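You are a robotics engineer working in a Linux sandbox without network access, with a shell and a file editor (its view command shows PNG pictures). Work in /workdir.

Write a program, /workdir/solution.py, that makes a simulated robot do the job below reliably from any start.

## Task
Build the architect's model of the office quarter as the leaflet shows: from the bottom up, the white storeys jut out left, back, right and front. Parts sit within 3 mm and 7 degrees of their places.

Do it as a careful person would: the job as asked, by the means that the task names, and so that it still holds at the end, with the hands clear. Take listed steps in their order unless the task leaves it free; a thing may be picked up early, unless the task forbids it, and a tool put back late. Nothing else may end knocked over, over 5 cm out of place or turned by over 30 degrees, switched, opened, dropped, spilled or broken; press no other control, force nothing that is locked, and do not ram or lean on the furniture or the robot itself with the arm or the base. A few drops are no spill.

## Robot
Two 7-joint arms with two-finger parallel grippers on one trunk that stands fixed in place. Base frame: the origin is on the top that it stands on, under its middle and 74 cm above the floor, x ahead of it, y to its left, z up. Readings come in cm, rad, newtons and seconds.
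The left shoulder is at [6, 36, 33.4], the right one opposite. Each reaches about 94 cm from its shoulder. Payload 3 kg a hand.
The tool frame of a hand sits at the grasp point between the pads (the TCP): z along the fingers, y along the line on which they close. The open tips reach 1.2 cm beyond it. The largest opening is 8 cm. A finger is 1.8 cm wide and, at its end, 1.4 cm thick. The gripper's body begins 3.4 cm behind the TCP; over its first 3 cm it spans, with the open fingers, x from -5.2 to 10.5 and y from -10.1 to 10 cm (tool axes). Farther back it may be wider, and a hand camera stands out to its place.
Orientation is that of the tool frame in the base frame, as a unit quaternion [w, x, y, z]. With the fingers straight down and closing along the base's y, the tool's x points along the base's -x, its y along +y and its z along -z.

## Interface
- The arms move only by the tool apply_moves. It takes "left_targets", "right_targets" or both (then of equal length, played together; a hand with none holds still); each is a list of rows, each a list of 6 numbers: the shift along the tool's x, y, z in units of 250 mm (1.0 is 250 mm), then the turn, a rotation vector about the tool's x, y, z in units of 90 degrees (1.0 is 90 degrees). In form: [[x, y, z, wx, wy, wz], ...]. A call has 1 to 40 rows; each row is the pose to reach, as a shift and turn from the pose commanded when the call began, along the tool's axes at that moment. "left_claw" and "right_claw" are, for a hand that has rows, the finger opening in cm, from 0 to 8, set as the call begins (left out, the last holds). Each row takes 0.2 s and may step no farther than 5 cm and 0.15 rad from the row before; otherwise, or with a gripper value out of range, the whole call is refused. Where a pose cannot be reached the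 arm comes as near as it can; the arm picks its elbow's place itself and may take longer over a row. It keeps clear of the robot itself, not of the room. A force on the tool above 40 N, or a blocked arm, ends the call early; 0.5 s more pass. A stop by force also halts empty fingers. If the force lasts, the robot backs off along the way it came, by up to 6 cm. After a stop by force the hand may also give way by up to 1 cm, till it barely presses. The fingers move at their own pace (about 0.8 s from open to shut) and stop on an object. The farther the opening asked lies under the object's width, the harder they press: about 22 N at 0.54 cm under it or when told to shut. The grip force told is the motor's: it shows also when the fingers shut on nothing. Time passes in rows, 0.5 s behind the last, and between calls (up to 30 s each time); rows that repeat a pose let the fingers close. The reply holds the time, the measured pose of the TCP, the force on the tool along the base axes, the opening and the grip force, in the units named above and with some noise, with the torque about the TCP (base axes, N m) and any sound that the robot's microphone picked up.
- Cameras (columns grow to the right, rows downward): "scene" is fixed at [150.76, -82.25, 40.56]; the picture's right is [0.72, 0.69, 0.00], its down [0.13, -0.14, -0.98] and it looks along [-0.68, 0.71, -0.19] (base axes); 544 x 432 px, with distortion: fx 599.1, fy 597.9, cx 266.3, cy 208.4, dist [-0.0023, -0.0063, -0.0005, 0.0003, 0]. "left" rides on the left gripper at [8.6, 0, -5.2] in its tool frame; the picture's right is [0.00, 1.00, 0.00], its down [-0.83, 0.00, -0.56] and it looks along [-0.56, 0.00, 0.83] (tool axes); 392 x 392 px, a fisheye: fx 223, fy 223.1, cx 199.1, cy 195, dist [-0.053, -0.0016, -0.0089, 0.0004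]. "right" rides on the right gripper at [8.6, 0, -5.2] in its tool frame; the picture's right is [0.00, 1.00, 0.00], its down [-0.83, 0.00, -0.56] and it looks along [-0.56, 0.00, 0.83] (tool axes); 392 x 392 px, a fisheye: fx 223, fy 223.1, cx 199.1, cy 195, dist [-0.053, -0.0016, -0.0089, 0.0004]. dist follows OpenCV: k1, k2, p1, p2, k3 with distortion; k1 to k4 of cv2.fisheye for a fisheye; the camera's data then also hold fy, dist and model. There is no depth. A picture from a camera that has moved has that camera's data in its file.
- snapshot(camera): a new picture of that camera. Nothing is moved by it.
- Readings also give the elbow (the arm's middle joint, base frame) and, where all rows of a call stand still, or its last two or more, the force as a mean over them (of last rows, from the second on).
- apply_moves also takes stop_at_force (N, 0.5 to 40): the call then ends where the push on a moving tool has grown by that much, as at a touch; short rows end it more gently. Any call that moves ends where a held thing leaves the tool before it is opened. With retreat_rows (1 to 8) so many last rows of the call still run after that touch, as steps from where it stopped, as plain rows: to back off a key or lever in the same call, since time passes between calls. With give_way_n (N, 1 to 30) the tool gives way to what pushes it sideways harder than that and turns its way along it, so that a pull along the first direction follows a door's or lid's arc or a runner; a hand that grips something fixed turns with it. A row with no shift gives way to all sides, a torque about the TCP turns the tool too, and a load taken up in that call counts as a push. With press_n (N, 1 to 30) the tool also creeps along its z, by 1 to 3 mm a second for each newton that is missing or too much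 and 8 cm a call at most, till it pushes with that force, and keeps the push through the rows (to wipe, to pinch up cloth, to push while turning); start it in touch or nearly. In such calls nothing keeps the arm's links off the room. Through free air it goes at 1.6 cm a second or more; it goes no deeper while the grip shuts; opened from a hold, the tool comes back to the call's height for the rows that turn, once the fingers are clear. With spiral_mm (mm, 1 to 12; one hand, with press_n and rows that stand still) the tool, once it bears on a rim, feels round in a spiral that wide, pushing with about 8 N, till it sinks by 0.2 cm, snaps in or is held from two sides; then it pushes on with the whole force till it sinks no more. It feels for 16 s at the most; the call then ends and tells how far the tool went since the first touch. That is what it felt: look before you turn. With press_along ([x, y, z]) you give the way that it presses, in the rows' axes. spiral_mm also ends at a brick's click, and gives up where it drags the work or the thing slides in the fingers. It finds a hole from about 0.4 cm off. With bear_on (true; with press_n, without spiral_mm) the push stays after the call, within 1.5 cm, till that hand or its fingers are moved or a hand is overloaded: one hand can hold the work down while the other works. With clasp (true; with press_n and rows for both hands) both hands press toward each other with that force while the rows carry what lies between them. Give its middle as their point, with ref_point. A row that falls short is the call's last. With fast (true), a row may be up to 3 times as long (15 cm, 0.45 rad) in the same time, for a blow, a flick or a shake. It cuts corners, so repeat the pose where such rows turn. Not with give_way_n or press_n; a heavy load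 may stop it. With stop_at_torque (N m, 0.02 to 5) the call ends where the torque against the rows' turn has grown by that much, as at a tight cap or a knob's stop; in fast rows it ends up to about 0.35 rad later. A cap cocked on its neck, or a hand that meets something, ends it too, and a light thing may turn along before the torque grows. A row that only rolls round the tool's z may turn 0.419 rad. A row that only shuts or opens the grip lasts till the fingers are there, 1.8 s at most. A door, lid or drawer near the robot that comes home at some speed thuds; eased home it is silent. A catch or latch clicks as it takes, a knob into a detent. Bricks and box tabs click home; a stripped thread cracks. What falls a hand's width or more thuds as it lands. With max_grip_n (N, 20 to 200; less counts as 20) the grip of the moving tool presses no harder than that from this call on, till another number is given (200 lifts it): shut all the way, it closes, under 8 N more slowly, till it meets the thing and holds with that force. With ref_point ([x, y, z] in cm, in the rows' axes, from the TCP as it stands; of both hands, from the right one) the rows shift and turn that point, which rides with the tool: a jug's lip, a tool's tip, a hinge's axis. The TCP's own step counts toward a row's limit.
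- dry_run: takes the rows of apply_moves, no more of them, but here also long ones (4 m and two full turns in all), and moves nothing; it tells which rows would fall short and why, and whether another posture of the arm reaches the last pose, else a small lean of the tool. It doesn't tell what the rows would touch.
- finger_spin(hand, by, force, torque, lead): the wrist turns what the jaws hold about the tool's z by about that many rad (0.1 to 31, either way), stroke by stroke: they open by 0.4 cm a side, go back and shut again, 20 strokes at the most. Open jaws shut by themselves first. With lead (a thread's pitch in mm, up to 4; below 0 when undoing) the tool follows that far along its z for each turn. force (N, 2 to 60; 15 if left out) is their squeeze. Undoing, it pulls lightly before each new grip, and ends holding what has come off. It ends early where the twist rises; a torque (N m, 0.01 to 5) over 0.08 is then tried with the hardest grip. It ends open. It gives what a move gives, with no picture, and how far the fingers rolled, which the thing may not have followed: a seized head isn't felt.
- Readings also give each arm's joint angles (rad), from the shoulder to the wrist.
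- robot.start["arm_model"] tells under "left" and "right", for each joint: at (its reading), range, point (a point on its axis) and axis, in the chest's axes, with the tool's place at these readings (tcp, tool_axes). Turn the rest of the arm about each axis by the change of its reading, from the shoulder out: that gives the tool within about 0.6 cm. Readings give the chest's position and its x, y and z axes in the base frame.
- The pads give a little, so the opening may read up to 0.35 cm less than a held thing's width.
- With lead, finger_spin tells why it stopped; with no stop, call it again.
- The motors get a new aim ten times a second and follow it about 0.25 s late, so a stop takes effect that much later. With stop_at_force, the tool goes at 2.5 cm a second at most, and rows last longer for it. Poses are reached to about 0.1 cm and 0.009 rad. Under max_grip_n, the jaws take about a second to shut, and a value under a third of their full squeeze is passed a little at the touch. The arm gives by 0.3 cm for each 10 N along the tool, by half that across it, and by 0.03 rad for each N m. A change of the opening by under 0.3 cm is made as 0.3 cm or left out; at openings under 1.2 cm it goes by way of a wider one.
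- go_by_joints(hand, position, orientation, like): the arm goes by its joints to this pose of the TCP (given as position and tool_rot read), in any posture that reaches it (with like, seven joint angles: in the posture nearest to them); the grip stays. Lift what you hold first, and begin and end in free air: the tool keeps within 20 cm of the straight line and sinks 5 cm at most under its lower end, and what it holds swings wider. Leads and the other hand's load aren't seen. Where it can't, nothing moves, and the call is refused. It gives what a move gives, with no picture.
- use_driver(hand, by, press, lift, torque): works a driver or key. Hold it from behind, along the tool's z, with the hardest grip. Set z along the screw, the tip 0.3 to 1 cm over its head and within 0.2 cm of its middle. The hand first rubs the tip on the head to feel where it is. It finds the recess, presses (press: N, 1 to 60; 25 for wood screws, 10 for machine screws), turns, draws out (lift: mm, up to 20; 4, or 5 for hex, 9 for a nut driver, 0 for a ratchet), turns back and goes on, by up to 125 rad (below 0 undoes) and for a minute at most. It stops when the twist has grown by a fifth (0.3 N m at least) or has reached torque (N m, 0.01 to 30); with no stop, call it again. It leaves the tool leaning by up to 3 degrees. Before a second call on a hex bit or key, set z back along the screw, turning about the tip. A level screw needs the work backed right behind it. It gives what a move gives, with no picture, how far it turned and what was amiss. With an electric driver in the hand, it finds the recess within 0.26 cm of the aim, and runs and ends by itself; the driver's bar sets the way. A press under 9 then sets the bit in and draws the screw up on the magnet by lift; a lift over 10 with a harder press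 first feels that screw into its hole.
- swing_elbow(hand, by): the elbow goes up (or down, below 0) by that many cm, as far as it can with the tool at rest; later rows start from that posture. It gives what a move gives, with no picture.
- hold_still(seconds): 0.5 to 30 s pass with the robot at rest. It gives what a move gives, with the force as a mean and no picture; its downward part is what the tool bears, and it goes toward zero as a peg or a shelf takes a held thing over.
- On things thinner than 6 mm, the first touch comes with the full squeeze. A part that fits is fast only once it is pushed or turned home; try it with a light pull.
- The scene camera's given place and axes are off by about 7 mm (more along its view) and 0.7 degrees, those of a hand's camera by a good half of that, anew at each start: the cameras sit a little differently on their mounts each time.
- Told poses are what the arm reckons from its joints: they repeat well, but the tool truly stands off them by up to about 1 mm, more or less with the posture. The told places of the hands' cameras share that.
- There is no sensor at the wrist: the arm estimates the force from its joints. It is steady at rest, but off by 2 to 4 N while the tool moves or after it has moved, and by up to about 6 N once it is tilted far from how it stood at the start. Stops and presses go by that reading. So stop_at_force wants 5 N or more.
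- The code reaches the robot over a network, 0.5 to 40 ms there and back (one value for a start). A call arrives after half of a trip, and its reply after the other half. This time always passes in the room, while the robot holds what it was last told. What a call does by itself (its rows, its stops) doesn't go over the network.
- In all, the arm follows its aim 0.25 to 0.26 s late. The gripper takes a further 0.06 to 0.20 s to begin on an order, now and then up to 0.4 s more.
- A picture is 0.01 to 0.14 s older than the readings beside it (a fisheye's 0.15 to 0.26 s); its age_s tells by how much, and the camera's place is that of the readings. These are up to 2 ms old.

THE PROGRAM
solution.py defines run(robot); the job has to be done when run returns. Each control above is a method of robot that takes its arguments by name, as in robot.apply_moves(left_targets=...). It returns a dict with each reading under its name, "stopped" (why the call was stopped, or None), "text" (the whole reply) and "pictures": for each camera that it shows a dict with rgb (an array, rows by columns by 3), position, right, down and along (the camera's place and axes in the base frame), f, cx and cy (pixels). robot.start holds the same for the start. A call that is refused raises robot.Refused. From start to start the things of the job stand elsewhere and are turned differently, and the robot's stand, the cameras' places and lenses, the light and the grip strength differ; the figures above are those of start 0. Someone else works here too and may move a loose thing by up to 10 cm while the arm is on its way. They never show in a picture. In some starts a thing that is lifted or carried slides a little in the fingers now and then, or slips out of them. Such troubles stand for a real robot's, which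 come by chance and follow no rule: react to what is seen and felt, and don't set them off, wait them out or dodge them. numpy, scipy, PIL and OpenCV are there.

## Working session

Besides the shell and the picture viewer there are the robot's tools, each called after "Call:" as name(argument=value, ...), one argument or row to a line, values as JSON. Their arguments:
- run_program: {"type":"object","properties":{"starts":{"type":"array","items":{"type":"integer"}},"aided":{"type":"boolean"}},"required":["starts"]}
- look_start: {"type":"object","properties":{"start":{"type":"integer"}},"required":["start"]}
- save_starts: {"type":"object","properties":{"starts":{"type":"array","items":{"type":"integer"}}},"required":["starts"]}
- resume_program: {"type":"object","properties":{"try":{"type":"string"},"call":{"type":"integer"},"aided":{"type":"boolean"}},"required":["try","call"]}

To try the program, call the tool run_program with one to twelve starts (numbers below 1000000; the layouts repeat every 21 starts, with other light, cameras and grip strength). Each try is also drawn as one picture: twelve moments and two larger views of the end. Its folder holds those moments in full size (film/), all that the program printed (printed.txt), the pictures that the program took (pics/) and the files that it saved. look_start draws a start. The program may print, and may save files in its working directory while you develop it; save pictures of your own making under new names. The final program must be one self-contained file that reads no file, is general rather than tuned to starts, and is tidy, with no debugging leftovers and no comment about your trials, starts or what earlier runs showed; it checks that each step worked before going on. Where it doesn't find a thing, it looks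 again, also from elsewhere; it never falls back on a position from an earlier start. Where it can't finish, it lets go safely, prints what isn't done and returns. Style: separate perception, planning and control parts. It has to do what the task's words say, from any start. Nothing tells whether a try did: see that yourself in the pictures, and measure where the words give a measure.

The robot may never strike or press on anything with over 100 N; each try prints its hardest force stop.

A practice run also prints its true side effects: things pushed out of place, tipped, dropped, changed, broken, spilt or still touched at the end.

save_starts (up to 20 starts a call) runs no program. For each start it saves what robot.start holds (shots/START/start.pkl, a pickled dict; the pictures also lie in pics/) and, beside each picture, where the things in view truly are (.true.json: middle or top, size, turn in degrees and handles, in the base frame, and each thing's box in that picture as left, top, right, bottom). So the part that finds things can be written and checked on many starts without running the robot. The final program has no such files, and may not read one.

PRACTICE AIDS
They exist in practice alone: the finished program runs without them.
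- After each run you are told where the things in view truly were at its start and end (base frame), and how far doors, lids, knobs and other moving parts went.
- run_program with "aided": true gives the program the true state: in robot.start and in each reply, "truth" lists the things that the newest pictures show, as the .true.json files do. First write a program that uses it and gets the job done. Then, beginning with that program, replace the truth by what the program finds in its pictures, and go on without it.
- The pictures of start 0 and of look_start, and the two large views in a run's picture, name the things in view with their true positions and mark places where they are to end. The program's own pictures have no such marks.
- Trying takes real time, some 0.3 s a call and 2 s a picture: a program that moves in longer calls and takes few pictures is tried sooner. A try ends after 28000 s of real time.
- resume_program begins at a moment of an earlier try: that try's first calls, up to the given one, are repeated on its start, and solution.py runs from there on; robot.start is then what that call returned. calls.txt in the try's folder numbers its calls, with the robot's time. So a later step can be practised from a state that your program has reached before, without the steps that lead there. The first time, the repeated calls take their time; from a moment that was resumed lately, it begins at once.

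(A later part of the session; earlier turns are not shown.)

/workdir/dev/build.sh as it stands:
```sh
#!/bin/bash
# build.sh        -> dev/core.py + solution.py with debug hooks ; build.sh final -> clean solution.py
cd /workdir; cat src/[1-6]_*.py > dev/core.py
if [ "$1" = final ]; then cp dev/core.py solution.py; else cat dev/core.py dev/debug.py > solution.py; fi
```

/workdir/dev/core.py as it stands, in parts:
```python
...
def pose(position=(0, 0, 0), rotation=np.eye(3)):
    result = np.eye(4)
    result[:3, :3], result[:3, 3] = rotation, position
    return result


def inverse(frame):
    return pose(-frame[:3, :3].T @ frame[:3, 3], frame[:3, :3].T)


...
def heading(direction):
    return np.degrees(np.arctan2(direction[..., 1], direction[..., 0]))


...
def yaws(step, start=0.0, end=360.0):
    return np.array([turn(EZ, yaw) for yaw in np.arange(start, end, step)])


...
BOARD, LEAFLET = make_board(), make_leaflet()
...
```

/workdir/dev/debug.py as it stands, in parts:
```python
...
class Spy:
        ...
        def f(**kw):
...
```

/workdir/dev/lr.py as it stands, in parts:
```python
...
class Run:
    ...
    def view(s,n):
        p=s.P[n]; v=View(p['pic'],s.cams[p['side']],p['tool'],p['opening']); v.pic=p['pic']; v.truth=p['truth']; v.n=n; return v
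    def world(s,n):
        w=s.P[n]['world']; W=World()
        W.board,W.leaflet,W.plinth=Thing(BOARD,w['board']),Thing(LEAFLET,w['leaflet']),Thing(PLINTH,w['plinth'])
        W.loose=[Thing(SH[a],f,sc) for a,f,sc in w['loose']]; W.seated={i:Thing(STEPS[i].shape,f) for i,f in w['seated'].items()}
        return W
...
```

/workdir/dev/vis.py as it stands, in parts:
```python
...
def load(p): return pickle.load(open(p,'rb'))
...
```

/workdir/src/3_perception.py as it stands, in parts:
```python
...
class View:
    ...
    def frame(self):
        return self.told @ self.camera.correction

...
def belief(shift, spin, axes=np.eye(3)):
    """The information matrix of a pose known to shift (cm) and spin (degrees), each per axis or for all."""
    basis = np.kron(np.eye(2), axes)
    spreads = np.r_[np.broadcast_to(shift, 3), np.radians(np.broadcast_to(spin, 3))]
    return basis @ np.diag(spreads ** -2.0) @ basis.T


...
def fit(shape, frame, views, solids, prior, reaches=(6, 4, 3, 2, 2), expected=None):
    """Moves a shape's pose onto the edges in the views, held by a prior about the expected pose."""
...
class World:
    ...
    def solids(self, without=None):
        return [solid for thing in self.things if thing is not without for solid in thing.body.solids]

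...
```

```bash
cd /workdir/dev; cat t_sv2.py; cat ff.sh; cat debug.py | head -80
```

```text
from lr import *
import sys,time
from multiprocessing import Pool
np.set_printoptions(precision=1,suppress=True,linewidth=200)
names=sys.argv[2].split(',')
def one(d):
    r=Run(d); N=next(n for n,p in enumerate(r.P) if 'survey' not in p['caller']); out=d[-11:]
    views=[r.view(n) for n in range(2,N) if 'look_closer' not in r.P[n]['caller']]
    TT={}
    for p in r.P[:N]:
        for t in p['truth'] or []: TT[t['name'],tuple(np.round(t['centre']))]=t
    for name in names:
        shape=SH[name]; W=r.world(N); order=list(KIT)
        W.loose=[t for t in W.loose if order.index(t.shape)<order.index(shape)]
        pts=transform(W.board.frame, block_of_points((0, 0), (48, 26), 5.0)); t=time.time()
        F=Search(W,views,pts).find(shape,KIT[shape])
        T=[t for t in TT.values() if name in t['name']]
        out+=' | %s '%name[:6]
        for f in F[:KIT[shape]+1]:
            c=transform(f.frame,shape.centre); t=min(T,key=lambda t:np.linalg.norm(c-t['centre']),default=None)
            if t is None or np.linalg.norm(c-t['centre'])>1: out+='(%.2f) '%f.score; continue
            tilt=degrees_between(f.frame[:3,2],EZ); per=360/(shape.symmetry or 1e9); dy=(heading(f.frame[:3,0])-t['yaw']+per/2)%per-per/2
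            out+='%.2f'%f.score+(' TILT%.0f/%.0f'%(tilt,t['tilt']) if abs(tilt-t['tilt'])>15 else ' YAW%.0f'%dy if abs(dy)>10 and tilt<45 else '')+' '
    return out
for o in Pool(2).imap(one,sorted(glob.glob('/workdir/runs/'+sys.argv[1]))): print(o,flush=True)
#!/bin/bash
# ff.sh NAME... : fake runs, two at a time
cd /workdir; bash dev/build.sh; cd dev; export OMP_NUM_THREADS=1
printf '%s\n' "$@" | xargs -P2 -I{} sh -c 'n=$(echo {} | cut -d" " -f1); timeout 900 python3 fake.py {} > /tmp/out_$n.txt 2>&1'
for a in "$@"; do n=$(echo $a | cut -d" " -f1); cut -c1-170 /tmp/out_$n.txt | tail -n 12; done


# ---------------- DEBUG ----------------
import pickle, time, traceback, sys
np.set_printoptions(precision=2, suppress=True, linewidth=200)
DBG = dict(n=0, calls=0, truth=None, t0=time.time(), log=None, builder=None)
def log(*a):
    DBG['log'].write('[%d c%d p%d] ' % (time.time() - DBG['t0'], DBG['calls'], DBG['n']) + ' '.join(str(x) for x in a) + '\n'); DBG['log'].flush()
def fs(f):
    return '%s lean %.1f yaw %.1f' % (f[:3, 3], degrees_between(f[:3, 2], EZ), heading(f[:3, 0]))
def vs_truth(shape, frame):
    T = [t for t in DBG['truth'] or [] if shape.name in t['name']]
    if not T: return ''
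    c = transform(frame, shape.centre); t = min(T, key=lambda t: np.linalg.norm(c - t['centre']))
    d = c - t['centre']
    if np.linalg.norm(d) > 3: return 'truth far'
    per = 360 / (shape.symmetry or 1e9)
    return 'truth d %s tilt %s/%.1f dyaw %.1f' % (d, t['tilt'], degrees_between(frame[:3, 2], EZ), (heading(frame[:3, 0]) - t['yaw'] + per / 2) % per - per / 2)
class Spy:
    def __init__(s, r): s.r = r; s.start = r.start; s.Refused = r.Refused
    def __getattr__(s, k):
        def f(**kw):
            DBG['calls'] += 1
            if DBG['calls'] > 800 or time.time() - DBG['t0'] > 7500: raise RuntimeError('debug limit')
            rep = getattr(s.r, k)(**kw)
            if k == 'snapshot':
                DBG['truth'] = rep.get('truth'); DBG['pic'] = rep['pictures'][kw['camera']]
            else:
                DBG['reply'] = rep
                if rep.get('stopped'): log('   stopped:', rep['stopped'][:60], '..', rep['stopped'][-90:])
            return rep
        return f
def wrap(cls, name, after=None, before=None):
    old = getattr(cls, name) if cls else globals()[name]
    def new(*a, **k):
        if before: before(*a, **k)
        t = time.process_time(); r = old(*a, **k)
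        if after: after(r, time.process_time() - t, *a, **k)
        return r
    if cls: setattr(cls, name, new)
    else: globals()[name] = new
def world_state(w):
    return dict(board=w.board and w.board.frame, leaflet=w.leaflet and w.leaflet.frame, plinth=w.plinth and w.plinth.frame,
                loose=[(t.shape.name, t.frame, t.score) for t in w.loose], seated={i: t.frame for i, t in w.seated.items()})
def _pic(v, dt, drv, arm):
    b = DBG['builder']; v.number = DBG['n']
    pickle.dump(dict(pic=DBG['pic'], truth=DBG['truth'], side=arm.side, tool=arm.tool, opening=arm.opening, joints=arm.joints, correction=arm.camera.correction, white=arm.camera.white, cams={a.side: (a.camera.correction, a.camera.white) for a in b.arms},
                     world=world_state(b.world), caller=[f.name for f in traceback.extract_stack()[-12:-2] if f.name != 'new'], call=DBG['calls'],
                     arms={a.side: dict(tool=a.tool, joints=a.joints, opening=a.opening, load=a.load and (a.load.thing.shape.name, a.load.grasp.hold, a.load.grasp.width)) for a in b.arms}),
                open('v%03d.pkl' % DBG['n'], 'wb'))
    DBG['n'] += 1
wrap(Driver, 'picture', _pic)
wrap(None, 'scan', lambda r, dt, shape, *a: log('scan', shape.name, '%.2f' % r.score, fs(r.frame), '%.1fs' % dt))
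wrap(World, 'calibrate', lambda r, dt, w, v: log('calibrated', fs(w.plinth.frame), [twist_between(np.eye(4), a.camera.correction) * (1, 1, 1, 57, 57, 57) for a in DBG['builder'].arms]))
wrap(World, 'track_layout', lambda r, dt, w, v: log('layout', fs(w.board.frame), fs(w.leaflet.frame)))
wrap(Search, 'find', lambda r, dt, s, shape, n: log('find', shape.name, '%.1fs' % dt, *['\n      %.2f %s %s' % (x.score, fs(x.frame), vs_truth(shape, x.frame)) for x in r]))
wrap(Builder, 'look_closer', lambda r, dt, b, shape, f, n: f and n and log('look_closer', *['\n      %.2f %s %s' % (x.score, fs(x.frame), vs_truth(shape, x.frame)) for x in b.world.loose if x.shape is shape]))
def ss(s):
    t = s.frame @ s.grasp.hold
    return '%s c%.1f tcp %s lean %.0f yaw %.0f w%.1f o%s hold %s' % (s.arm.side, s.cost, t[:3, 3], degrees_between(t[:3, 2], -EZ), tool_yaw(t[:3, :3]), s.grasp.width, s.opening, s.grasp.hold[:3, 3])
def _plan(p, dt, *a, **k):
    if p is None: return log('PLAN none %.1fs' % dt)
    log('PLAN %s cost %.1f seats %s %.1fs\n      pick %s\n      drop %s' % (p.thing.shape.name, p.cost, p.seats, dt, ss(p.pick), ss(p.drop)), *['\n      meet ' + ss(s) for s in p.meeting or ()])
wrap(Planner, 'plan_step', _plan, lambda p, i: log('==== step', i, STEPS[i].name))
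wrap(Planner, 'plan_set_down', _plan)
wrap(Planner, 'plan_rescue', lambda r, dt, p, t: (r or dt > 1.5) and log('RESCUE', t.shape.name, bool(r), '%.1fs' % dt))
wrap(Planner, 'route', lambda r, dt, p, arm, goal, *a: (r is None or dt > 2) and log('route', arm.side, r and len(r), '%.1fs' % dt, goal[:3, 3]))
def _track(r, dt, w, thing, views, *a):
    log('  track', thing.shape.name, 'score %.2f (was %.2f) seen %.0f' % (r.score, thing.score, r.seen), 'moved', twist_between(thing.frame, r.frame, thing.shape.centre) * (1, 1, 1, 57, 57, 57), vs_truth(thing.shape, r.frame))
wrap(World, 'track', _track)
def _fit(r, dt, shape, *a, **k):
    if shape is PLINTH: DBG['plinth'] = r
wrap(None, 'fit', _fit)
wrap(World, 'track_plinth', lambda r, dt, w, *a: log('  plinth', r, '%.2f seen %.0f' % (DBG['plinth'].score, DBG['plinth'].seen), fs(w.plinth.frame)))
def _held(r, dt, shape, expected, view, *a):
    t = twist_between(expected, r.frame, shape.centre); R = view.tool[:3, :3]
    log('  held', shape.name, 'score %.2f' % r.score, 'moved(tool)', t[:3] @ R, t[3:] @ R * 57, vs_truth(shape, r.frame))
wrap(None, 'measure_held', _held)
wrap(Builder, 'check_offered', lambda r, dt, b, thing, st, views: log('  offered', twist_between(b.planner.other(st.arm).load_frame, thing.frame, thing.shape.centre) * (1, 1, 1, 57, 57, 57), vs_truth(thing.shape, thing.frame)))
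wrap(Driver, 'close_on', lambda r, dt, d, arm, w: log('  closed', r, arm.opening, arm.squeeze))
```

```bash
cd /workdir/dev; cat lr.py; grep -n "turn_board" ../src/*; grep -n "def turn_board" -B3 -A25 ../src/3_perception.py; cat ../src/6_job.py
```

```text
from data import *
SH={s.name:s for s in KIT}
class R: pass
def arms_of(s=0):
    r=R(); r.start=pickle.load(open(f'/workdir/shots/{s}/start.pkl','rb')); return Driver(r).arms
class Run:
    def __init__(s,d,cal=-1):
        s.d=d if d[0]=='/' else '/workdir/runs/'+d; s.P=[pickle.load(open(f,'rb')) for f in sorted(glob.glob(s.d+'/v*.pkl'))]
        s.cams={'left':Camera(),'right':Camera()}
        for p in s.P:
            s.cams[p['side']].correction=p['correction']; s.cams[p['side']].white=p['white']
            for k,(c,w) in p.get('cams',{}).items(): s.cams[k].correction,s.cams[k].white=c,w
    def view(s,n):
        p=s.P[n]; v=View(p['pic'],s.cams[p['side']],p['tool'],p['opening']); v.pic=p['pic']; v.truth=p['truth']; v.n=n; return v
    def world(s,n):
        w=s.P[n]['world']; W=World()
        W.board,W.leaflet,W.plinth=Thing(BOARD,w['board']),Thing(LEAFLET,w['leaflet']),Thing(PLINTH,w['plinth'])
        W.loose=[Thing(SH[a],f,sc) for a,f,sc in w['loose']]; W.seated={i:Thing(STEPS[i].shape,f) for i,f in w['seated'].items()}
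        return W
    def planner(s,n):
        W=s.world(n); arms=arms_of()
        for a in arms:
            q=s.P[n]['arms'][a.side]; a.tool,a.joints,a.opening=q['tool'],q['joints'],q['opening']; a.camera=s.cams[a.side]
            if q["load"]: g=Grasp(SH[q["load"][0]],*q["load"][1:]); a.load=Load(Thing(SH[q["load"][0]],a.tool@inverse(q["load"][1])),g,g)
        return W,arms,Planner(W,arms)
    def show(s,ns,k=2,box=None,cols=3,wn=None):
        ims=[]
        for n in ns:
            W=s.world(wn if wn is not None else min(n+1,len(s.P)-1)); it=[(t.shape,t.frame) for t in W.loose+list(W.seated.values())+[W.plinth]]
            for q in s.P[n]['arms'].values():
                if q['load']: it.append((SH[q['load'][0]],q['tool']@inverse(q['load'][1])))
            im=overlay(s.view(n),it,k,box); cv2.putText(im,str(n),(3,14),0,.5,(255,255,255)); ims.append(im)
        vis.sheet(ims,cols)
../src/3_perception.py:695:        self.turn_board(views)
../src/3_perception.py:701:    def turn_board(self, views):
../src/3_perception.py:718:        self.turn_board(views)
698-        self.leaflet = Thing(LEAFLET, leaflet.frame)
699-        return min(board.score, leaflet.score) > DOUBTFUL / 2
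700-
701:    def turn_board(self, views):
702-        """Turns the board, whose outline is the same both ways round, so that most of its rack is borne out."""
703-        fits = [fit(BOARD, self.board.frame @ pose((0, 0, 0), rotation), views, self.solids(self.board),
704-                    belief((0.5, 0.5, 0.05), (0.1, 0.1, 1)), (5, 3, 2)) for rotation in yaws(180)]
705-        self.board.move_to(max(fits, key=lambda result: result.score * result.seen).frame)
706-
707-    def calibrate(self, views):
708-        self.plinth.move_to(calibrate(self.plinth.frame, views, []))
709-        for camera in {view.camera for view in views}:
710-            camera.take_white(self.plinth.frame, views)
711-
712-    def track_layout(self, views):
713-        """Refits the board and the leaflet. Their edges are easily mixed up, so the fit starts from many shifts."""
714-        for thing, lean, across in ((self.board, 0.1, [0]), (self.leaflet, 1.0, [-0.6, 0, 0.6])):
715-            prior, solids = belief((0.5, 0.5, 0.05), (lean, lean, 1)), self.solids(thing)
716-            starts = [shifted(thing.frame @ pose(0.7 * step * EX), shift * EX) for step in range(-6, 7) for shift in across]
717-            thing.move_to(best_of(fit(thing.shape, start, views, solids, prior, (5, 3, 2)) for start in starts).frame)
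718-        self.turn_board(views)
719-
720-    def move_plinth(self, frame):
721-        change = frame @ inverse(self.plinth.frame)
722-        for thing in [self.plinth, *self.seated.values()]:
723-            thing.move_to(change @ thing.frame)
724-
725-    def track_plinth(self, views, hiding=()):
726-        """Refits the plinth, and the model with it, if enough of it is in sight. False if it is not where it was."""
# ======================================================================================
# The job
# ======================================================================================

WORK_MIDDLE = (52.0, 10.0)
OVERVIEW_HEIGHT = 42.0
PLACE_TOLERANCE, CROWN_TOLERANCE, TURN_TOLERANCE = 0.3, 0.21, 7.0
TRIES_PER_STEP, SEARCHES_PER_STEP = 12, 3
SEAT_OFFSETS = [(0, 0)] * 4 + [(radius * np.cos(angle), radius * np.sin(angle))
                               for radius, count in ((0.2, 6), (0.4, 8)) for angle in np.arange(count) * 2 * np.pi / count]


class Scout:
    """Takes the hands about and keeps the picture of the world up to date."""

    def __init__(self, robot):
        self.driver, self.world = Driver(robot), World()
        self.arms = self.driver.arms
        self.planner = Planner(self.world, self.arms)

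    def go(self, arm, goal, opening=None, alone=True):
        """Takes a hand to a tool pose; if it works alone, the other arm is parked first."""
        if alone:
            self.park(self.planner.other(arm))
        widest = None if opening is None else max(opening, arm.opening)
        tools = None if arm.sag > 0.8 and not arm.load else self.planner.route(arm, goal, widest)
        if tools is None:
            self.park(arm)
            tools = self.planner.route(arm, goal, widest)
        if tools is None:
            raise NoWay(f"the {arm.side} hand has no clear way")
        self.driver.travel(arm, tools, opening)

    def park(self, arm):
        if not arm.is_parked:
            tools = self.planner.route(arm, arm.parking)
            if tools is None:
                self.unwind(arm)
                tools = self.planner.route(arm, arm.parking)
            if tools is None:
                raise NoWay(f"the {arm.side} hand has no clear way back")
            self.driver.travel(arm, tools)
        if arm.sag > 0.3:
            self.driver.raise_elbow(arm)

    def unwind(self, arm):
        """Rises into free air and takes up the usual posture there."""
        tools = self.planner.way_up(arm)
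        if tools is not None:
            self.driver.travel(arm, tools)
            self.driver.raise_elbow(arm)

    def look(self, target, offset, arms=None, yaw=None):
        """A list with a view of a target from an offset, or from higher up; empty if no arm gets there."""
        arms = arms or [arm for arm in self.arms if arm.load is None]
        for rise in (0, 4, 9, 15):
            for arm, tool in self.planner.viewpoints(arms, target + offset + rise * EZ, target, yaw)[:2]:
                with contextlib.suppress(NoWay):
                    self.go(arm, tool, 8.0)
                    return [self.driver.picture(arm)]
        return []

    def look_around(self, target, distance, height, count=4, start=45):
        return [view for rotation in yaws(360 / count, start, start + 359)
                for view in self.look(target, rotation @ (distance, 0, height))]

    def find_layout(self):
        for arm in self.arms:
            self.driver.travel(arm, leg(arm.tool, raised(arm.tool, max(0, arm.parking[2, 3] + 2 - arm.tool[2, 3]))), 8.0)
        for shift in ((0, 0), (-8, 0), (0, -14), (0, 14)):
            middle = np.add(WORK_MIDDLE, shift)
            views = [view for arm in self.arms
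                     for view in self.look(np.array([middle[0] + 5, middle[1] + 10 * arm.outward, 0]), (-9, 0, OVERVIEW_HEIGHT), [arm], 0)]
            if views and self.world.find_layout(views, middle):
                return views
        raise Trouble("the plinth, the board and the leaflet were not found")

    def survey_views(self, arm, shift=0.0):
        """Pictures of the arm's side of the board, from close above."""
        spots = transform(self.world.board.frame, [(x + shift, y) + (BOARD_TOP,) for row, x in enumerate((-32, -16, 0, 16, 32))
                                                   for y in (11, -3, -16)[::(-1) ** row]])
        ours = [spot for spot in spots if (spot[1] > self.world.board.centre[1] - 8) == (arm.outward > 0)]
        ours.sort(key=lambda spot: round(arm.outward * (spot[1] - self.world.board.centre[1]) / 16))
        return [view for spot in ours for view in self.look(spot, (-4.5, 0, 22), [arm], 0)]

    def board_space(self, top=5.0):
        return transform(self.world.board.frame, block_of_points((0, 0), (48, 26), top))

    def survey(self):
        """Finds the layout, learns how the cameras sit and finds the parts."""
        overviews, close, views = self.find_layout(), [], []
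        for arm in self.arms[::-1]:
            for yaw in (80, 0, -90, -170):
                yaw *= arm.outward
                close += self.look(self.world.plinth.centre, turn(EZ, yaw) @ (-8, 0, 22), [arm], yaw)
            views += self.survey_views(arm)
        self.world.calibrate(overviews + close)
        self.world.track_layout(overviews + views)
        self.search(views + close, self.board_space())

    def missing(self):
        return self.world.missing([arm.load.thing for arm in self.arms if arm.load])

    def search(self, views, points):
        """Looks for the missing parts at the points; where a find is not beyond doubt, it looks again from near by."""
        world, search = self.world, Search(self.world, views, points)
        for shape, count in self.missing().items():
            found = search.find(shape, count)
            sure = [result for result in found if beyond_doubt(shape, result)][:count]
            world.loose += [Thing(shape, result.frame, result.score) for result in sure]
            self.look_closer(shape, [result.frame for result in found if not beyond_doubt(shape, result)], count - len(sure))

    def look_closer(self, shape, frames, count):
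        """Looks from near by at some poses where a part may be, and takes in the best finds, up to a count."""
        world, unlikely = self.world, []
        for frame in frames[:count + 3]:
            centre = transform(frame, shape.anchor)
            if count == 0 or world.leaflet.body.distances(centre[None])[0] < 1.0:
                continue
            views, solids = self.look_around(centre, 10, 13, 3), world.solids()
            best = world.credit(shape, best_of([settle(shape, frame, views, solids), examine(shape, centre, views, solids)]))
            if best.score > LIKELY:
                world.loose.append(Thing(shape, best.frame, best.score))
                count -= 1
            elif best.score > DOUBTFUL:
                unlikely.append(best)
        for result in sorted(unlikely, key=lambda result: -result.score):
            if count and plausibility(shape, result.frame, world.solids()) > 0.5:
                world.loose.append(Thing(shape, result.frame, result.score))
                count -= 1

    def look_again(self, spot):
        """Brings up to date what is known about the surroundings of a spot."""
        target = np.array([*spot[:2], BOARD_TOP])
        self.review(self.look_around(target, 9, 21), block_of_points(target, 16, 6))

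    def look_everywhere(self, attempt):
        views = [view for arm in self.arms for view in self.survey_views(arm, (7, -7, 0)[attempt % 3])]
        self.review(views, self.board_space(5.0 + 5 * (attempt > 0)))

    def review(self, views, points):
        world = self.world
        over_plinth = [view for view in views if np.linalg.norm((view.eye - world.plinth.centre)[:2]) < 20]
        if over_plinth and not world.track_plinth(over_plinth):
            self.refind_plinth()
        world.track_loose(views)
        self.search(views, points)
        if over_plinth and self.missing():
            self.search_plinth(views, points)

    def search_plinth(self, views, points):
        """Looks for missing parts on the plinth, where they stand out less, and at the next seats."""
        world = self.world
        points = points[world.plinth.body.distances(points * (1, 1, 0), 2.0) < 2.0]
        if len(points):
            self.search(views, points)
        for shape in self.missing():
            seats = [world.aim(index) for index in world.open_steps() if STEPS[index].shape is shape and index not in world.seated]
            self.look_closer(shape, seats[:1], 1)

    def refind_plinth(self):
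        if not self.world.find_plinth(self.look_around(self.world.plinth.centre, 10, 34, 3)):
            raise Trouble("the plinth is not where it was")


class Handler(Scout):
    """Picks parts up, passes them from hand to hand and sets them down."""

    @contextlib.contextmanager
    def trying(self, stance):
        """Makes the planner shy of a stance in which something goes wrong."""
        try:
            yield
        except Trouble as trouble:
            if not isinstance(trouble, Moved):
                self.planner.note_failure(stance)
            raise

    def withdraw(self, arm):
        self.driver.travel(arm, leg(arm.commanded, backed(arm.commanded, STAND_OFF), stride=2.0))

    def take(self, thing, stance, check):
        """Brings a hand from its stand-off to a part and closes it. The check refits the part in pictures on the way."""
        arm, grasp, name, views = stance.arm, stance.grasp, thing.shape.name, []
        for distance in (3.0, 0.0) if thing.shape.is_peg else (0.0,):
            views.append(self.driver.picture(arm))
            check(thing, stance, views)
            goal = thing.frame @ grasp.hold
            self.driver.glide(arm, backed(goal, (goal[:3, 3] - arm.tool[:3, 3]) @ goal[:3, 2]))
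            self.driver.feel(arm, backed(goal, distance), 0.5)
            if np.linalg.norm(backed(goal, distance)[:3, 3] - arm.tool[:3, 3]) > 0.3:
                self.withdraw(arm)
                raise Missed(f"the hand met something on its way to the {name}", thing.centre)
        offset = transform(inverse(goal), arm.tool[:3, 3]) * (1, 0, 1)
        if not self.driver.close_on(arm, grasp.width):
            self.driver.release(arm, stance.opening)
            self.withdraw(arm)
            raise Missed(f"the fingers did not close on the {name}", thing.centre)
        grasp = Grasp(thing.shape, grasp.hold @ pose(offset), grasp.width)
        return Load(thing, grasp, grasp)

    def check_room(self, obstacles, thing, stance):
        tool = thing.frame @ stance.grasp.hold
        if min(obstacles.gap(hand_body(stance.opening), backed(tool, distance)) for distance in (0, 1, 2, 4)) < -0.3:
            raise Trouble(f"there is no room for the hand at the {thing.shape.name}")

    def check_lying(self, thing, stance, views):
        gone = self.world.track_loose(views, thing)
        if gone:
            raise Moved(f"the {gone[0].shape.name} is not where it was", gone[0].centre)
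        marked = turned_by_marks(thing.shape, thing.frame, views, self.world.solids(thing))
        if not np.allclose(marked, thing.frame):
            thing.move_to(marked)
            raise Moved(f"the {thing.shape.name} lies the other way round")
        self.check_room(self.planner.obstacles([thing]), thing, stance)

    def check_offered(self, thing, stance, views):
< truncated lines 283-374 >
...hes = Counter(), Counter()

    def come_down(self, arm, goal):
        """Brings a load to a tool pose close by, and stays off anything that it touches sooner than thought."""
        tools = self.planner.route(arm, goal)
        if tools is None:
            raise NoWay(f"the {arm.side} hand has no clear way down")
        if self.driver.play(arm, tools + [goal] * 2, stop_at_force=TOUCH_FORCE):
            self.driver.relieve(arm, HOVER)

    def sight_seat(self, arm, index, height_known):
        """Measures the load, the plinth and the carrier in one picture. False if the plinth has been moved."""
        world, view = self.world, self.driver.picture(arm)
        self.measure_load(arm, view, height_known)
        hiding = arm.load.thing.body.solids
        if not world.track_plinth([view], hiding):
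            self.park(arm)
            self.refind_plinth()
            return False
        if STEPS[index].carrier is not None:
            carrier = world.seated[STEPS[index].carrier]
            result = world.track(carrier, [view], hiding, 0.1)
            if result.score <= DOUBTFUL:
                result = best_of([result, world.track(carrier, [view], hiding, 0.2)])
            if result.score > DOUBTFUL and self.in_place(STEPS[index].carrier, result.frame, 1.5):
                carrier.move_to(result.frame)
            elif result.score < DOUBTFUL / 2 and result.seen > 25:
                raise Trouble(f"the {carrier.shape.name} is not seen at its place", carrier.centre)
        return True

    def lower(self, arm, index, goal, feeling_round):
        """Lowers the load to a touch, and presses it on where it may slide home. Returns how high it stays."""
        step = STEPS[index]

        def height():
            return arm.load_frame[2, 3] - self.world.aim(index)[2, 3]

        self.driver.feel(arm, goal, 0.15)
        if step.shape.is_peg and -0.22 < height() - step.depth < 0.8:
            arm.hold_at(raised(arm.load_frame, step.depth - height()))
        if feeling_round and height() > 0.4 * step.depth:
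            self.driver.feel_round(arm, TOUCH_FORCE)
        if step.shape is not SPIRE and 0.15 < height() < step.depth - 0.3 * step.shape.is_peg:
            self.driver.feel(arm, raised(arm.tool, -height() - 0.7), 0.1, PRESS_FORCE)
        if step.shape.is_peg and 0 < height() < 0.45 * step.depth:
            arm.hold_at(raised(arm.load_frame, -height()))
        return height()

    def off_aim(self, arm, index):
        """The shift from the load's anchor to where that belongs."""
        anchor = STEPS[index].shape.anchor
        return transform(self.world.aim(index), anchor) - transform(arm.load_frame, anchor)

    def sight_tree(self, arm):
        """A picture of a held tree in its hole, in which the plinth has been refitted."""
        view = self.driver.picture(arm)
        self.world.track_plinth([view], TREE.body.placed(arm.load_frame).solids)
        return view

    def measure_crown(self, arm, index, view):
        """Refits a held tree that is known to stand on the bottom of its hole."""
        arm.hold_at(raised(arm.load_frame, self.off_aim(arm, index)[2]))
        self.measure_load(arm, view, height_known=True)

    def is_home(self, arm, index):
        """Whether a load that went down all the way is on its seat, and did not just slide in the fingers.

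        For a tree a picture has to bear that out, if it shows the trunk.
        """
        if STEPS[index].shape is not TREE:
            off = self.off_aim(arm, index)
            return np.linalg.norm(off[:2]) < 0.6 and off[2] < 0.5
        view = self.sight_tree(arm)
        trunk = self.world.aim(index)[:3, 3] + np.outer(TREE_DEPTH + np.array([0.3, 0.6, 0.9]), EZ)
        if view.sees(trunk, self.world.solids()).sum() >= 2:
            self.measure_load(arm, view)
            if np.linalg.norm(self.off_aim(arm, index)) > 0.48 or degrees_between(arm.load_frame[:3, 2], EZ) > 16:
                return False
        self.measure_crown(arm, index, view)
        return True

    def set_upright(self, arm, index):
        """Turns the held tree about its hole till it stands straight, and lets it settle between the loosened fingers."""
        for _ in range(2):
            if 0.04 < np.linalg.norm(self.off_aim(arm, index)[:2]) < 0.7:
                self.driver.glide(arm, self.world.righting(index, arm.load_frame) @ arm.tool, 0.2)
        self.driver.release(arm, arm.load.grasp.width + 0.25)

    def leave_seated(self, arm, index, opening):
        """Lets go without any push on the part, and checks that it sits right."""
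        world, thing, aim = self.world, arm.load.thing, self.world.aim(index)
        frame = aim if thing.shape.is_peg else raised(arm.load_frame, aim[2, 3] - arm.load_frame[2, 3])
        self.driver.relieve(arm, 0.12 * thing.shape.is_peg)
        if thing.shape is TREE:
            self.set_upright(arm, index)
        self.driver.release(arm, opening)
        thing.move_to(frame)
        world.seated[index] = thing
        self.withdraw(arm)
        view = self.driver.picture(arm)
        if not (world.track_plinth([view]) and self.refit(index, [view]) and self.in_place(index, thing.frame, 0.75)):
            self.inspect(index)

    def check_seated(self, thing, stance, views):
        self.world.track_plinth(views[-1:])
        result = self.world.track(thing, views)
        if result.score <= DOUBTFUL:
            raise Missed(f"the {thing.shape.name} is not seen at its place", thing.centre)
        thing.move_to(result.frame)
        self.check_room(self.planner.obstacles([thing]), thing, stance)

    def straighten(self, index):
        """Takes a tree that leans in its hole by the crown and sets it upright, without pulling it out."""
        world, stance = self.world, self.planner.plan_straightening(index)
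        if stance is None:
            self.tries[index] = TRIES_PER_STEP
            raise Trouble("no hand gets at the leaning tree")
        arm, thing = stance.arm, world.seated[index]
        with self.trying(stance):
            thing.move_to(stance.frame)
            self.go(arm, backed(stance.frame @ stance.grasp.hold, STAND_OFF), stance.opening)
            arm.load = self.take(thing, stance, self.check_seated)
            world.unseat(index)
            self.measure_crown(arm, index, self.sight_tree(arm))
            self.leave_seated(arm, index, stance.opening)

    def seat(self, index, stance):
        """Lowers the load onto its stud or into its hole and lets go, unless that has to be planned anew."""
        arm, step, world = stance.arm, STEPS[index], self.world
        variant, on_rim = inverse(world.aim(index)) @ stance.frame, False
        spirals = {TREE: (1, 2), SPIRE: ()}.get(step.shape, (2, 3))

        def tool_at(height, offset=(0, 0)):
            return shifted(world.aim(index), (*offset, height)) @ variant @ arm.load.grasp.hold

        self.go(arm, tool_at(step.depth + HIGH_HOVER))
        self.measure_load(arm, self.driver.picture(arm))
        self.come_down(arm, tool_at(step.depth + HOVER))
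        for attempt, offset in enumerate(SEAT_OFFSETS[:None if step.shape.is_peg else 10]):
            if (attempt < 4 or step.shape.is_peg) and not self.sight_seat(arm, index, on_rim):
                return
            obstacles = self.planner.obstacles()
            openings = (approach(obstacles, tool_at(0), stance.grasp.width, least)[1] for least in (-0.05, -0.3))
            opening = next(filter(None, openings), None)
            if opening is None:
                return
            self.driver.feel(arm, tool_at(max(step.depth + 0.3, arm.load_frame[2, 3] - world.aim(index)[2, 3] - 0.4), offset), 0.4)
            height = self.lower(arm, index, tool_at(-0.3, offset), attempt in spirals)
            if height < 0.25 and self.is_home(arm, index):
                self.leave_seated(arm, index, opening)
                return
            on_rim = step.shape.is_peg and abs(height - step.depth) < 0.05
            self.driver.relieve(arm, max(step.depth - height, 0) + 0.5)
            if height > step.depth + 0.5 and attempt > 0:
                break
        raise Trouble(f"the {step.name} would not go home", world.aim(index)[:3, 3])

    def refit(self, index, views):
        """Refits a seated part in the views. Tells whether they show it."""
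        thing = self.world.seated[index]
        result = self.world.track(thing, views)
        if result.score > DOUBTFUL:
            thing.move_to(result.frame)
        return result.score > DOUBTFUL

    def in_place(self, index, frame, margin):
        """Whether a pose is at a step's place, within a share of the tolerance."""
        distance, angle = self.world.misfit(index, frame)
        tolerance = CROWN_TOLERANCE if STEPS[index].shape is TREE else PLACE_TOLERANCE
        return distance < margin * tolerance and angle < margin * TURN_TOLERANCE

    def inspect(self, index, change=np.eye(4)):
        """Looks at the top part of a stack from several sides. If it is amiss, it counts as leaning or as loose again.

        The change is how the part above it has turned out to be moved.
        """
        world, thing = self.world, self.world.seated[index]
        views = self.look_around(thing.centre, 12, 11, 3)
        if not world.track_plinth(views):
            self.refind_plinth()
        world.leaning.discard(index)
        seen = self.refit(index, views)
        if len(views) < 2 or seen and self.in_place(index, thing.frame, 0.9):
            return
        if seen and thing.shape is TREE and self.in_place(index, thing.frame, 3):
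            print(f"{STEPS[index].name}: it leans in its hole.")
            world.leaning.add(index)
            return
        solids = world.solids(thing)
        right = fit(thing.shape, world.place(index), views, solids, belief(0.08, 1.5))
        other = locate_near(thing.shape, [thing.frame, change @ thing.frame], views, solids)
        least = DOUBTFUL / 2 if thing.shape is SPIRE else DOUBTFUL
        if self.in_place(index, right.frame, 1) and right.score > max(least, 0.9 * other.score):
            thing.move_to(right.frame)
            return
        print(f"{STEPS[index].name}: it does not sit right.")
        world.loose.append(world.unseat(index))
        if other.score > DOUBTFUL:
            change = other.frame @ inverse(thing.frame)
            thing.move_to(other.frame)
        if STEPS[index].carrier is not None:
            self.inspect(STEPS[index].carrier, change)
        if other.score <= DOUBTFUL:
            self.look_again(thing.centre)

    def carry_out(self, index, plan):
        with self.trying(plan.pick):
            self.pick(plan.thing, plan.pick)
        if not plan.seats:
            with self.trying(plan.drop):
                self.put_down(plan.drop)
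            return
        for _ in range(4):
            with contextlib.suppress(NoWay), self.trying(plan.drop):
                if plan.meeting:
                    self.hand_over(*plan.meeting)
                self.seat(index, plan.drop)
            if not any(arm.load for arm in self.arms):
                return
            holder = next(arm for arm in self.arms if arm.load)
            plan = self.planner.plan_seating(index, [plan.thing], held=holder.holding)
            if plan is None:
                break
        raise Trouble(f"the {STEPS[index].name} cannot be seated as it is held")

    def look_for(self, shape, attempt):
        """Looks anew at the known parts of a kind and, failing those, over the whole table."""
        known = [thing for thing in self.world.loose if thing.shape is shape]
        for thing in known:
            self.world.loose.remove(thing)
            self.look_again(thing.centre)
        if attempt or not known:
            self.look_everywhere(attempt)

    def check_model(self):
        """Looks at the whole model from all sides, and more closely at each stack whose top seems amiss."""
        world = self.world
        views = self.look_around(world.plinth.centre + 5 * EZ, 19, 20)
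        if not world.track_plinth(views):
            self.refind_plinth()
        for index in world.stack_tops():
            thing = world.seated[index]
            seen = self.refit(index, best_views(views, thing.centre + EZ, [], 4) or views)
            if index in world.leaning or not (seen and self.in_place(index, thing.frame, 0.9)):
                self.inspect(index)

    def next_step(self):
        """The first step that is not done, has its carrier and has not been given up; else None."""
        return next((index for index in self.world.open_steps()
                     if self.tries[index] < TRIES_PER_STEP and self.searches[index] <= SEARCHES_PER_STEP), None)

    def try_step(self, index):
        self.tries[index] += 1
        if index in self.world.leaning:
            self.straighten(index)
            return
        plan = self.planner.plan_step(index)
        if plan:
            self.carry_out(index, plan)
            return
        self.searches[index] += 1
        if self.searches[index] <= SEARCHES_PER_STEP:
            self.look_for(STEPS[index].shape, self.searches[index] - 1)

    def clear_surroundings(self):
        """Moves the parts away that could not be taken once the model stands next to them."""
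        for thing in list(self.world.loose):
            try:
                plan = thing in self.world.loose and self.planner.plan_rescue(thing)
                if plan:
                    self.carry_out(None, plan)
            except Trouble as trouble:
                print(f"Moving the {thing.shape.name}: {trouble}.")
                self.recover(trouble)

    def build(self):
        """Does the steps in their order. The model is checked after trouble near it, and at the end."""
        self.survey()
        self.clear_surroundings()
        checked, shaken = False, False
        while (index := self.next_step()) is not None or not checked:
            checked, shaken = shaken or index is None, False
            try:
                if checked:
                    self.check_model()
                else:
                    self.try_step(index)
            except Trouble as trouble:
                print(f"{'Checking' if checked else STEPS[index].name}: {trouble}.")
                self.recover(trouble)
                shaken = not checked and trouble.spot is not None and self.world.near_model(trouble.spot)

    def finish(self):
        """Leaves the hands empty and clear of the model."""
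        self.recover(Trouble("the job ends"))
        for arm in self.arms:
            self.park(arm)


def run(robot):
    builder = Builder(robot)
    for phase in (builder.build, builder.finish):
        try:
            phase()
        except Trouble as trouble:
            print(f"Stopped: {trouble}.")
    undone = [STEPS[index].name for index in builder.world.undone()]
    print("Not done: " + ", ".join(undone) + "." if undone else "The model is built.")
```

```bash
cd /workdir/dev; cat > t_tb.py <<'EOF'
from lr import *
import sys,time
from multiprocessing import Pool
np.set_printoptions(precision=1,suppress=True,linewidth=200)
def one(d):
    r=Run(d); N=next(n for n,p in enumerate(r.P) if 'survey' not in p['caller'])
    ns=[n for n in range(N) if 'find_layout' in r.P[n]['caller'] or 'survey_views' in r.P[n]['caller']]
    views=[r.view(n) for n in ns]
    W=r.world(N); W.loose=[]
    y0=heading(W.board.frame[:3,0])
    fits = [fit(BOARD, W.board.frame @ pose((0, 0, 0), rotation), views, W.solids(W.board), belief((0.5, 0.5, 0.05), (0.1, 0.1, 1)), (5, 3, 2)) for rotation in yaws(180)]
    return '%s was %.0f '%(d[-11:],y0)+' | '.join('yaw %.0f sc %.2f seen %.0f prod %.0f'%(heading(f.frame[:3,0]),f.score,f.seen,f.score*f.seen) for f in fits)
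for o in Pool(2).imap(one,sorted(glob.glob('/workdir/runs/'+sys.argv[1]))): print(o,flush=True)
EOF
time OMP_NUM_THREADS=1 timeout 560 python3 t_tb.py '01[78]_*'
```

```text
017_start42 was 90 yaw 90 sc 0.40 seen 2214 prod 893 | yaw -90 sc 0.35 seen 1277 prod 447
017_start45 was 90 yaw 90 sc 0.40 seen 2217 prod 877 | yaw -90 sc 0.32 seen 1244 prod 404
017_start46 was 89 yaw 89 sc 0.39 seen 2227 prod 872 | yaw -91 sc 0.32 seen 1298 prod 422
017_start49 was 90 yaw 90 sc 0.37 seen 2202 prod 812 | yaw -90 sc 0.30 seen 1268 prod 382
017_start50 was 90 yaw 91 sc 0.38 seen 2167 prod 820 | yaw -89 sc 0.32 seen 1288 prod 409
017_start51 was 88 yaw 88 sc 0.37 seen 2101 prod 786 | yaw -92 sc 0.30 seen 1268 prod 380
017_start52 was 90 yaw 90 sc 0.38 seen 1797 prod 681 | yaw -90 sc 0.26 seen 1178 prod 309
017_start53 was 90 yaw 90 sc 0.39 seen 2160 prod 853 | yaw -90 sc 0.33 seen 1279 prod 424
017_start56 was 90 yaw 90 sc 0.36 seen 2123 prod 771 | yaw -90 sc 0.30 seen 1217 prod 364
017_start57 was 93 yaw 93 sc 0.30 seen 2061 prod 619 | yaw -86 sc 0.18 seen 1730 prod 315
017_start58 was 90 yaw 90 sc 0.38 seen 2176 prod 816 | yaw -90 sc 0.32 seen 1238 prod 394
017_start60 was 90 yaw 90 sc 0.36 seen 2162 prod 789 | yaw -90 sc 0.30 seen 1267 prod 377
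018_start64 was 90 yaw 90 sc 0.40 seen 2165 prod 866 | yaw -90 sc 0.34 seen 1271 prod 427
018_start65 was 91 yaw 91 sc 0.40 seen 2103 prod 832 | yaw -89 sc 0.33 seen 1242 prod 415
real	0m6.020s
user	0m9.415s
sys	0m1.369s
```

```bash
cd /workdir/dev; time OMP_NUM_THREADS=1 timeout 560 python3 t_tb.py '018_start[78]*'; OMP_NUM_THREADS=1 timeout 560 python3 t_tb.py '018_start69'; grep -h "layout" ../runs/017_*/log.txt ../runs/018_*/log.txt | cut -c1-150; grep -n "^BOARD\|^def board\|RACK" -A3 ../src/2_kit.py | head -60
```

```text
018_start70 was -90 yaw -90 sc 0.32 seen 1149 prod 369 | yaw 90 sc 0.40 seen 1892 prod 763
018_start73 was 90 yaw 90 sc 0.33 seen 2015 prod 672 | yaw -90 sc 0.25 seen 1258 prod 319
018_start75 was 90 yaw 90 sc 0.29 seen 2005 prod 579 | yaw -90 sc 0.27 seen 1316 prod 353
018_start76 was 90 yaw 90 sc 0.40 seen 2275 prod 904 | yaw -90 sc 0.34 seen 1327 prod 448
018_start77 was 90 yaw 90 sc 0.37 seen 2189 prod 815 | yaw -90 sc 0.31 seen 1291 prod 400
018_start80 was 90 yaw 90 sc 0.40 seen 2239 prod 890 | yaw -90 sc 0.34 seen 1264 prod 425
018_start82 was 90 yaw 90 sc 0.38 seen 2129 prod 805 | yaw -90 sc 0.30 seen 1265 prod 383
018_start83 was 89 yaw 89 sc 0.40 seen 2166 prod 868 | yaw -91 sc 0.34 seen 1285 prod 434
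018_start69 was 90 yaw 90 sc 0.38 seen 2162 prod 820 | yaw -90 sc 0.31 seen 1296 prod 405
[289 c59 p25] layout [53.54 12.77  0.06] lean 0.1 yaw 89.9 [33.8  20.94  0.66] lean 30.0 yaw 94.5
[304 c60 p25] layout [53.88 12.8   0.06] lean 0.1 yaw 90.3 [32.53  2.44  0.69] lean 30.0 yaw 90.3
[305 c60 p25] layout [51.97 16.03 -0.02] lean 0.1 yaw 88.9 [30.93  3.61  0.61] lean 29.8 yaw 91.5
[308 c60 p25] layout [53.52 12.87  0.04] lean 0.1 yaw 90.0 [29.49  7.53  0.67] lean 30.1 yaw 91.1
[287 c58 p25] layout [49.33 18.71 -0.01] lean 0.0 yaw 89.8 [29.92  6.5   0.62] lean 29.7 yaw 88.3
[276 c58 p25] layout [53.72  7.89  0.06] lean 0.1 yaw 87.7 [33.7   7.72  0.66] lean 29.9 yaw 90.1
[280 c60 p25] layout [53.6  12.95 -0.02] lean 0.0 yaw 89.7 [28.87  7.73  0.62] lean 29.8 yaw 86.3
[309 c60 p25] layout [53.52 12.82  0.01] lean 0.1 yaw 90.1 [34.77 10.85  0.62] lean 29.7 yaw 92.9
[304 c60 p25] layout [53.47 12.04 -0.02] lean 0.1 yaw 90.2 [30.37  7.52  0.58] lean 29.2 yaw 101.8
[262 c58 p25] layout [53.3  10.26  0.05] lean 0.0 yaw 93.4 [30.11  8.11  0.68] lean 30.0 yaw 93.2
[306 c60 p25] layout [52.84 15.39  0.03] lean 0.1 yaw 89.9 [30.34  5.8   0.67] lean 30.1 yaw 79.2
[264 c58 p25] layout [53.5  12.83  0.05] lean 0.0 yaw 89.9 [32.73  1.8   0.69] lean 30.1 yaw 86.2
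[417 c59 p25] layout [53.49 12.75 -0.  ] lean 0.0 yaw 89.9 [32.29 18.72  0.65] lean 30.0 yaw 87.2
[399 c58 p25] layout [53.23 13.3   0.01] lean 0.1 yaw 91.2 [30.77  4.66  0.61] lean 29.8 yaw 97.4
[401 c58 p25] layout [52.92 12.09  0.08] lean 0.1 yaw 89.3 [31.44  9.02  0.7 ] lean 30.1 yaw 90.3
[420 c60 p25] layout [53.55 12.85 -0.01] lean 0.1 yaw 90.1 [29.89  4.48  0.69] lean 30.0 yaw 83.2
[421 c60 p25] layout [53.48 12.69 -0.04] lean 0.0 yaw -90.0 [29.43  7.41  0.6 ] lean 29.7 yaw 91.2
[432 c60 p25] layout [53.69 12.92  0.  ] lean 0.0 yaw 89.7 [28.93  7.7   0.64] lean 29.7 yaw 86.3
[383 c60 p25] layout [52.96  6.08 -0.01] lean 0.0 yaw 90.1 [20.36  3.71  0.67] lean 30.0 yaw 94.0
[429 c58 p25] layout [53.49 12.81 -0.08] lean 0.1 yaw 90.0 [32.09  6.29  0.54] lean 29.3 yaw 87.5
[438 c60 p25] layout [53.43 12.03 -0.04] lean 0.1 yaw 90.2 [30.35  7.59  0.64] lean 29.7 yaw 101.8
[436 c58 p25] layout [53.45 12.85 -0.03] lean 0.1 yaw 90.1 [34.56 11.45  0.61] lean 29.6 yaw 90.0
[423 c60 p25] layout [53.5  12.75  0.01] lean 0.1 yaw 90.0 [33.06 14.2   0.65] lean 29.7 yaw 91.2
[438 c61 p25] layout [53.73  9.03  0.02] lean 0.0 yaw 88.6 [31.57  6.78  0.66] lean 30.1 yaw 85.9
176:BOARD_TOP, RACK_TOP, PLINTH_TOP = 0.9, 2.4, 1.8
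177-TOWER_SITE, WING_SITE, HALL_SITE, BRIDGE_SITE = (-6.0, 3.5), (6.8, 6.0), (7.8, -5.5), (0.0, -5.0)
178-TREE_SITES = [(7.0, 0.4), (-10.0, -7.4), (-10.0, -3.4), (-5.8, -7.4)]
179-PEG_RADIUS, HOLE_RADIUS = 0.27, 0.3
--
332:    shape.add_box((-12.5, -13.2, BOARD_TOP), (12.5, -10.8, RACK_TOP), "rack")
333-    for x in 5.5 * np.arange(-2, 3):
334:        shape.add_disc((x, -12, RACK_TOP), 0.3, "hole", "rack")
335-    shape.finish()
336-    shape.solids[1:] = [Solid.box((-12.5, y - 0.4, 0), (12.5, y + 0.4, top)) for y, top in
337:                        [(-12.8, RACK_TOP), (-12, RACK_TOP - TREE_DEPTH), (-11.2, RACK_TOP)]]
338-    return shape
339-
340-
--
357:BOARD, LEAFLET = make_board(), make_leaflet()
358-PLINTH, WING, ROOF, HALL, DOME = make_plinth(), make_wing(), make_roof(), make_hall(), make_dome()
359-BRIDGE, TREE, LOBBY, STOREY = make_bridge(), make_tree(), make_lobby(), make_storey()
360-GARDEN, TOP, SPIRE = make_garden(), make_top(), make_spire()
real	0m2.898s
user	0m4.505s
sys	0m0.556s
```

```bash
cd /workdir/dev; cat > t_x.py <<'EOF'
from lr import *
np.set_printoptions(precision=1,suppress=True,linewidth=200)
for d in sorted(glob.glob('/workdir/runs/01[5678]_*')):
    fs=sorted(glob.glob(d+'/v*.pkl'))
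    if len(fs)<60: continue
    w=pickle.load(open(fs[45],'rb'))['world']
    if w['board'] is None: continue
    rel=inverse(w['board'])@w['plinth']
    print(d[-11:], int(d.split('start')[1])%21, w['board'][:2,3], '%.1f'%heading(w['board'][:3,0]), 'plinth in board', rel[:2,3], '%.1f'%heading(rel[:3,0]))
EOF
python3 t_x.py
```

```text
015_start21 0 [53.5 12.4] 90.1 plinth in board [0.4 4.4] 0.1
015_start25 4 [51.9 15.6] 88.9 plinth in board [0.3 4.5] -0.1
015_start27 6 [53.5 12.4] 90.0 plinth in board [0.4 4.4] 0.1
015_start28 7 [53.5 12.4] 90.0 plinth in board [0.5 4.6] -0.2
015_start29 8 [48.6 18.2] 90.9 plinth in board [0.3 4.4] 0.0
015_start30 9 [53.6  7.5] 87.7 plinth in board [0.3 4.5] -0.1
015_start31 10 [53.6 13.1] 89.6 plinth in board [-3.9  6. ] -92.7
015_start35 14 [53.4 11.5] 90.2 plinth in board [0.5 4.5] -0.2
015_start36 15 [53.3 10.4] 93.5 plinth in board [-1.  2.] 175.4
015_start37 16 [52.8 15. ] 89.9 plinth in board [0.5 4.5] -0.2
015_start38 17 [53.5 12.4] 90.0 plinth in board [0.4 4.4] -0.1
015_start39 18 [53.5 12.5] 90.0 plinth in board [0.4 4.5] -0.1
017_start42 0 [53.5 12.8] 89.9 plinth in board [-0.1  4.4] -0.1
017_start45 3 [53.9 12.8] 90.3 plinth in board [-0.1  4.4] -0.1
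017_start46 4 [52. 16.] 88.9 plinth in board [-0.1  4.4] -0.1
017_start49 7 [53.5 12.9] 90.0 plinth in board [-0.   4.4] -0.2
017_start50 8 [49.3 18.7] 89.8 plinth in board [-0.2  5.2] 1.0
017_start51 9 [53.7  7.9] 87.7 plinth in board [-0.   4.4] 0.0
017_start52 10 [53.6 13. ] 89.7 plinth in board [-3.7  6. ] -92.9
017_start53 11 [53.5 12.8] 90.1 plinth in board [-0.   4.4] -0.0
017_start56 14 [53.5 12. ] 90.2 plinth in board [-0.1  4.4] -0.1
017_start57 15 [53.3 10.3] 93.4 plinth in board [-0.9  1.9] 175.4
017_start58 16 [52.8 15.4] 89.9 plinth in board [-0.   4.5] -0.0
017_start60 18 [53.5 12.8] 89.9 plinth in board [-0.1  4.5] -0.2
018_start64 1 [53.5 12.7] 89.9 plinth in board [-0.   4.4] -0.1
018_start65 2 [53.2 13.3] 91.2 plinth in board [0.  4.5] -0.0
018_start69 6 [53.5 12.8] 90.1 plinth in board [-0.   4.4] -0.0
018_start70 7 [53.5 12.7] -90.0 plinth in board [-0.1 -4.5] 179.9
018_start73 10 [53.7 12.9] 89.7 plinth in board [-3.7  6. ] -93.0
018_start75 12 [53.   6.1] 90.1 plinth in board [4.8 4.4] -0.2
018_start76 13 [53.5 12.8] 90.0 plinth in board [0.  4.5] -0.1
018_start77 14 [53.4 12. ] 90.2 plinth in board [-0.   4.5] -0.2
018_start80 17 [53.4 12.8] 90.1 plinth in board [-0.   4.5] 0.0
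018_start82 19 [53.5 12.7] 90.0 plinth in board [-0.   4.5] -0.5
018_start83 20 [53.7  9. ] 88.6 plinth in board [-0.1  4.5] -0.0
```

```bash
cd /workdir/dev; sed -i 's/> 800 or/> 950 or/; s/> 7500/> 9000/' debug.py; time bash ff.sh 008_start8 "009_start1 move=[1,7] slip=[3,9]"
```

```text
The model is built.
135 s, 478 calls, 133 pictures
008_start8 seated 18 sim time 840
upper wing floor: the wing floor is not where it was.
FAKE t227 slips solar roof
FAKE t227 DROP solar roof 0.9
solar roof: the solar roof slipped out of the fingers.
FAKE t358 moves tree [-2.75 -4.35  0.89]
tree 1: the tree is not where it was.
FAKE t432 slips tree
FAKE t432 DROP tree 0.9
tree 2: the tree slipped out of the fingers.
The model is built.
144 s, 525 calls, 151 pictures
009_start1 seated 18 sim time 917
real	2m24.660s
user	4m36.289s
sys	0m1.629s
```

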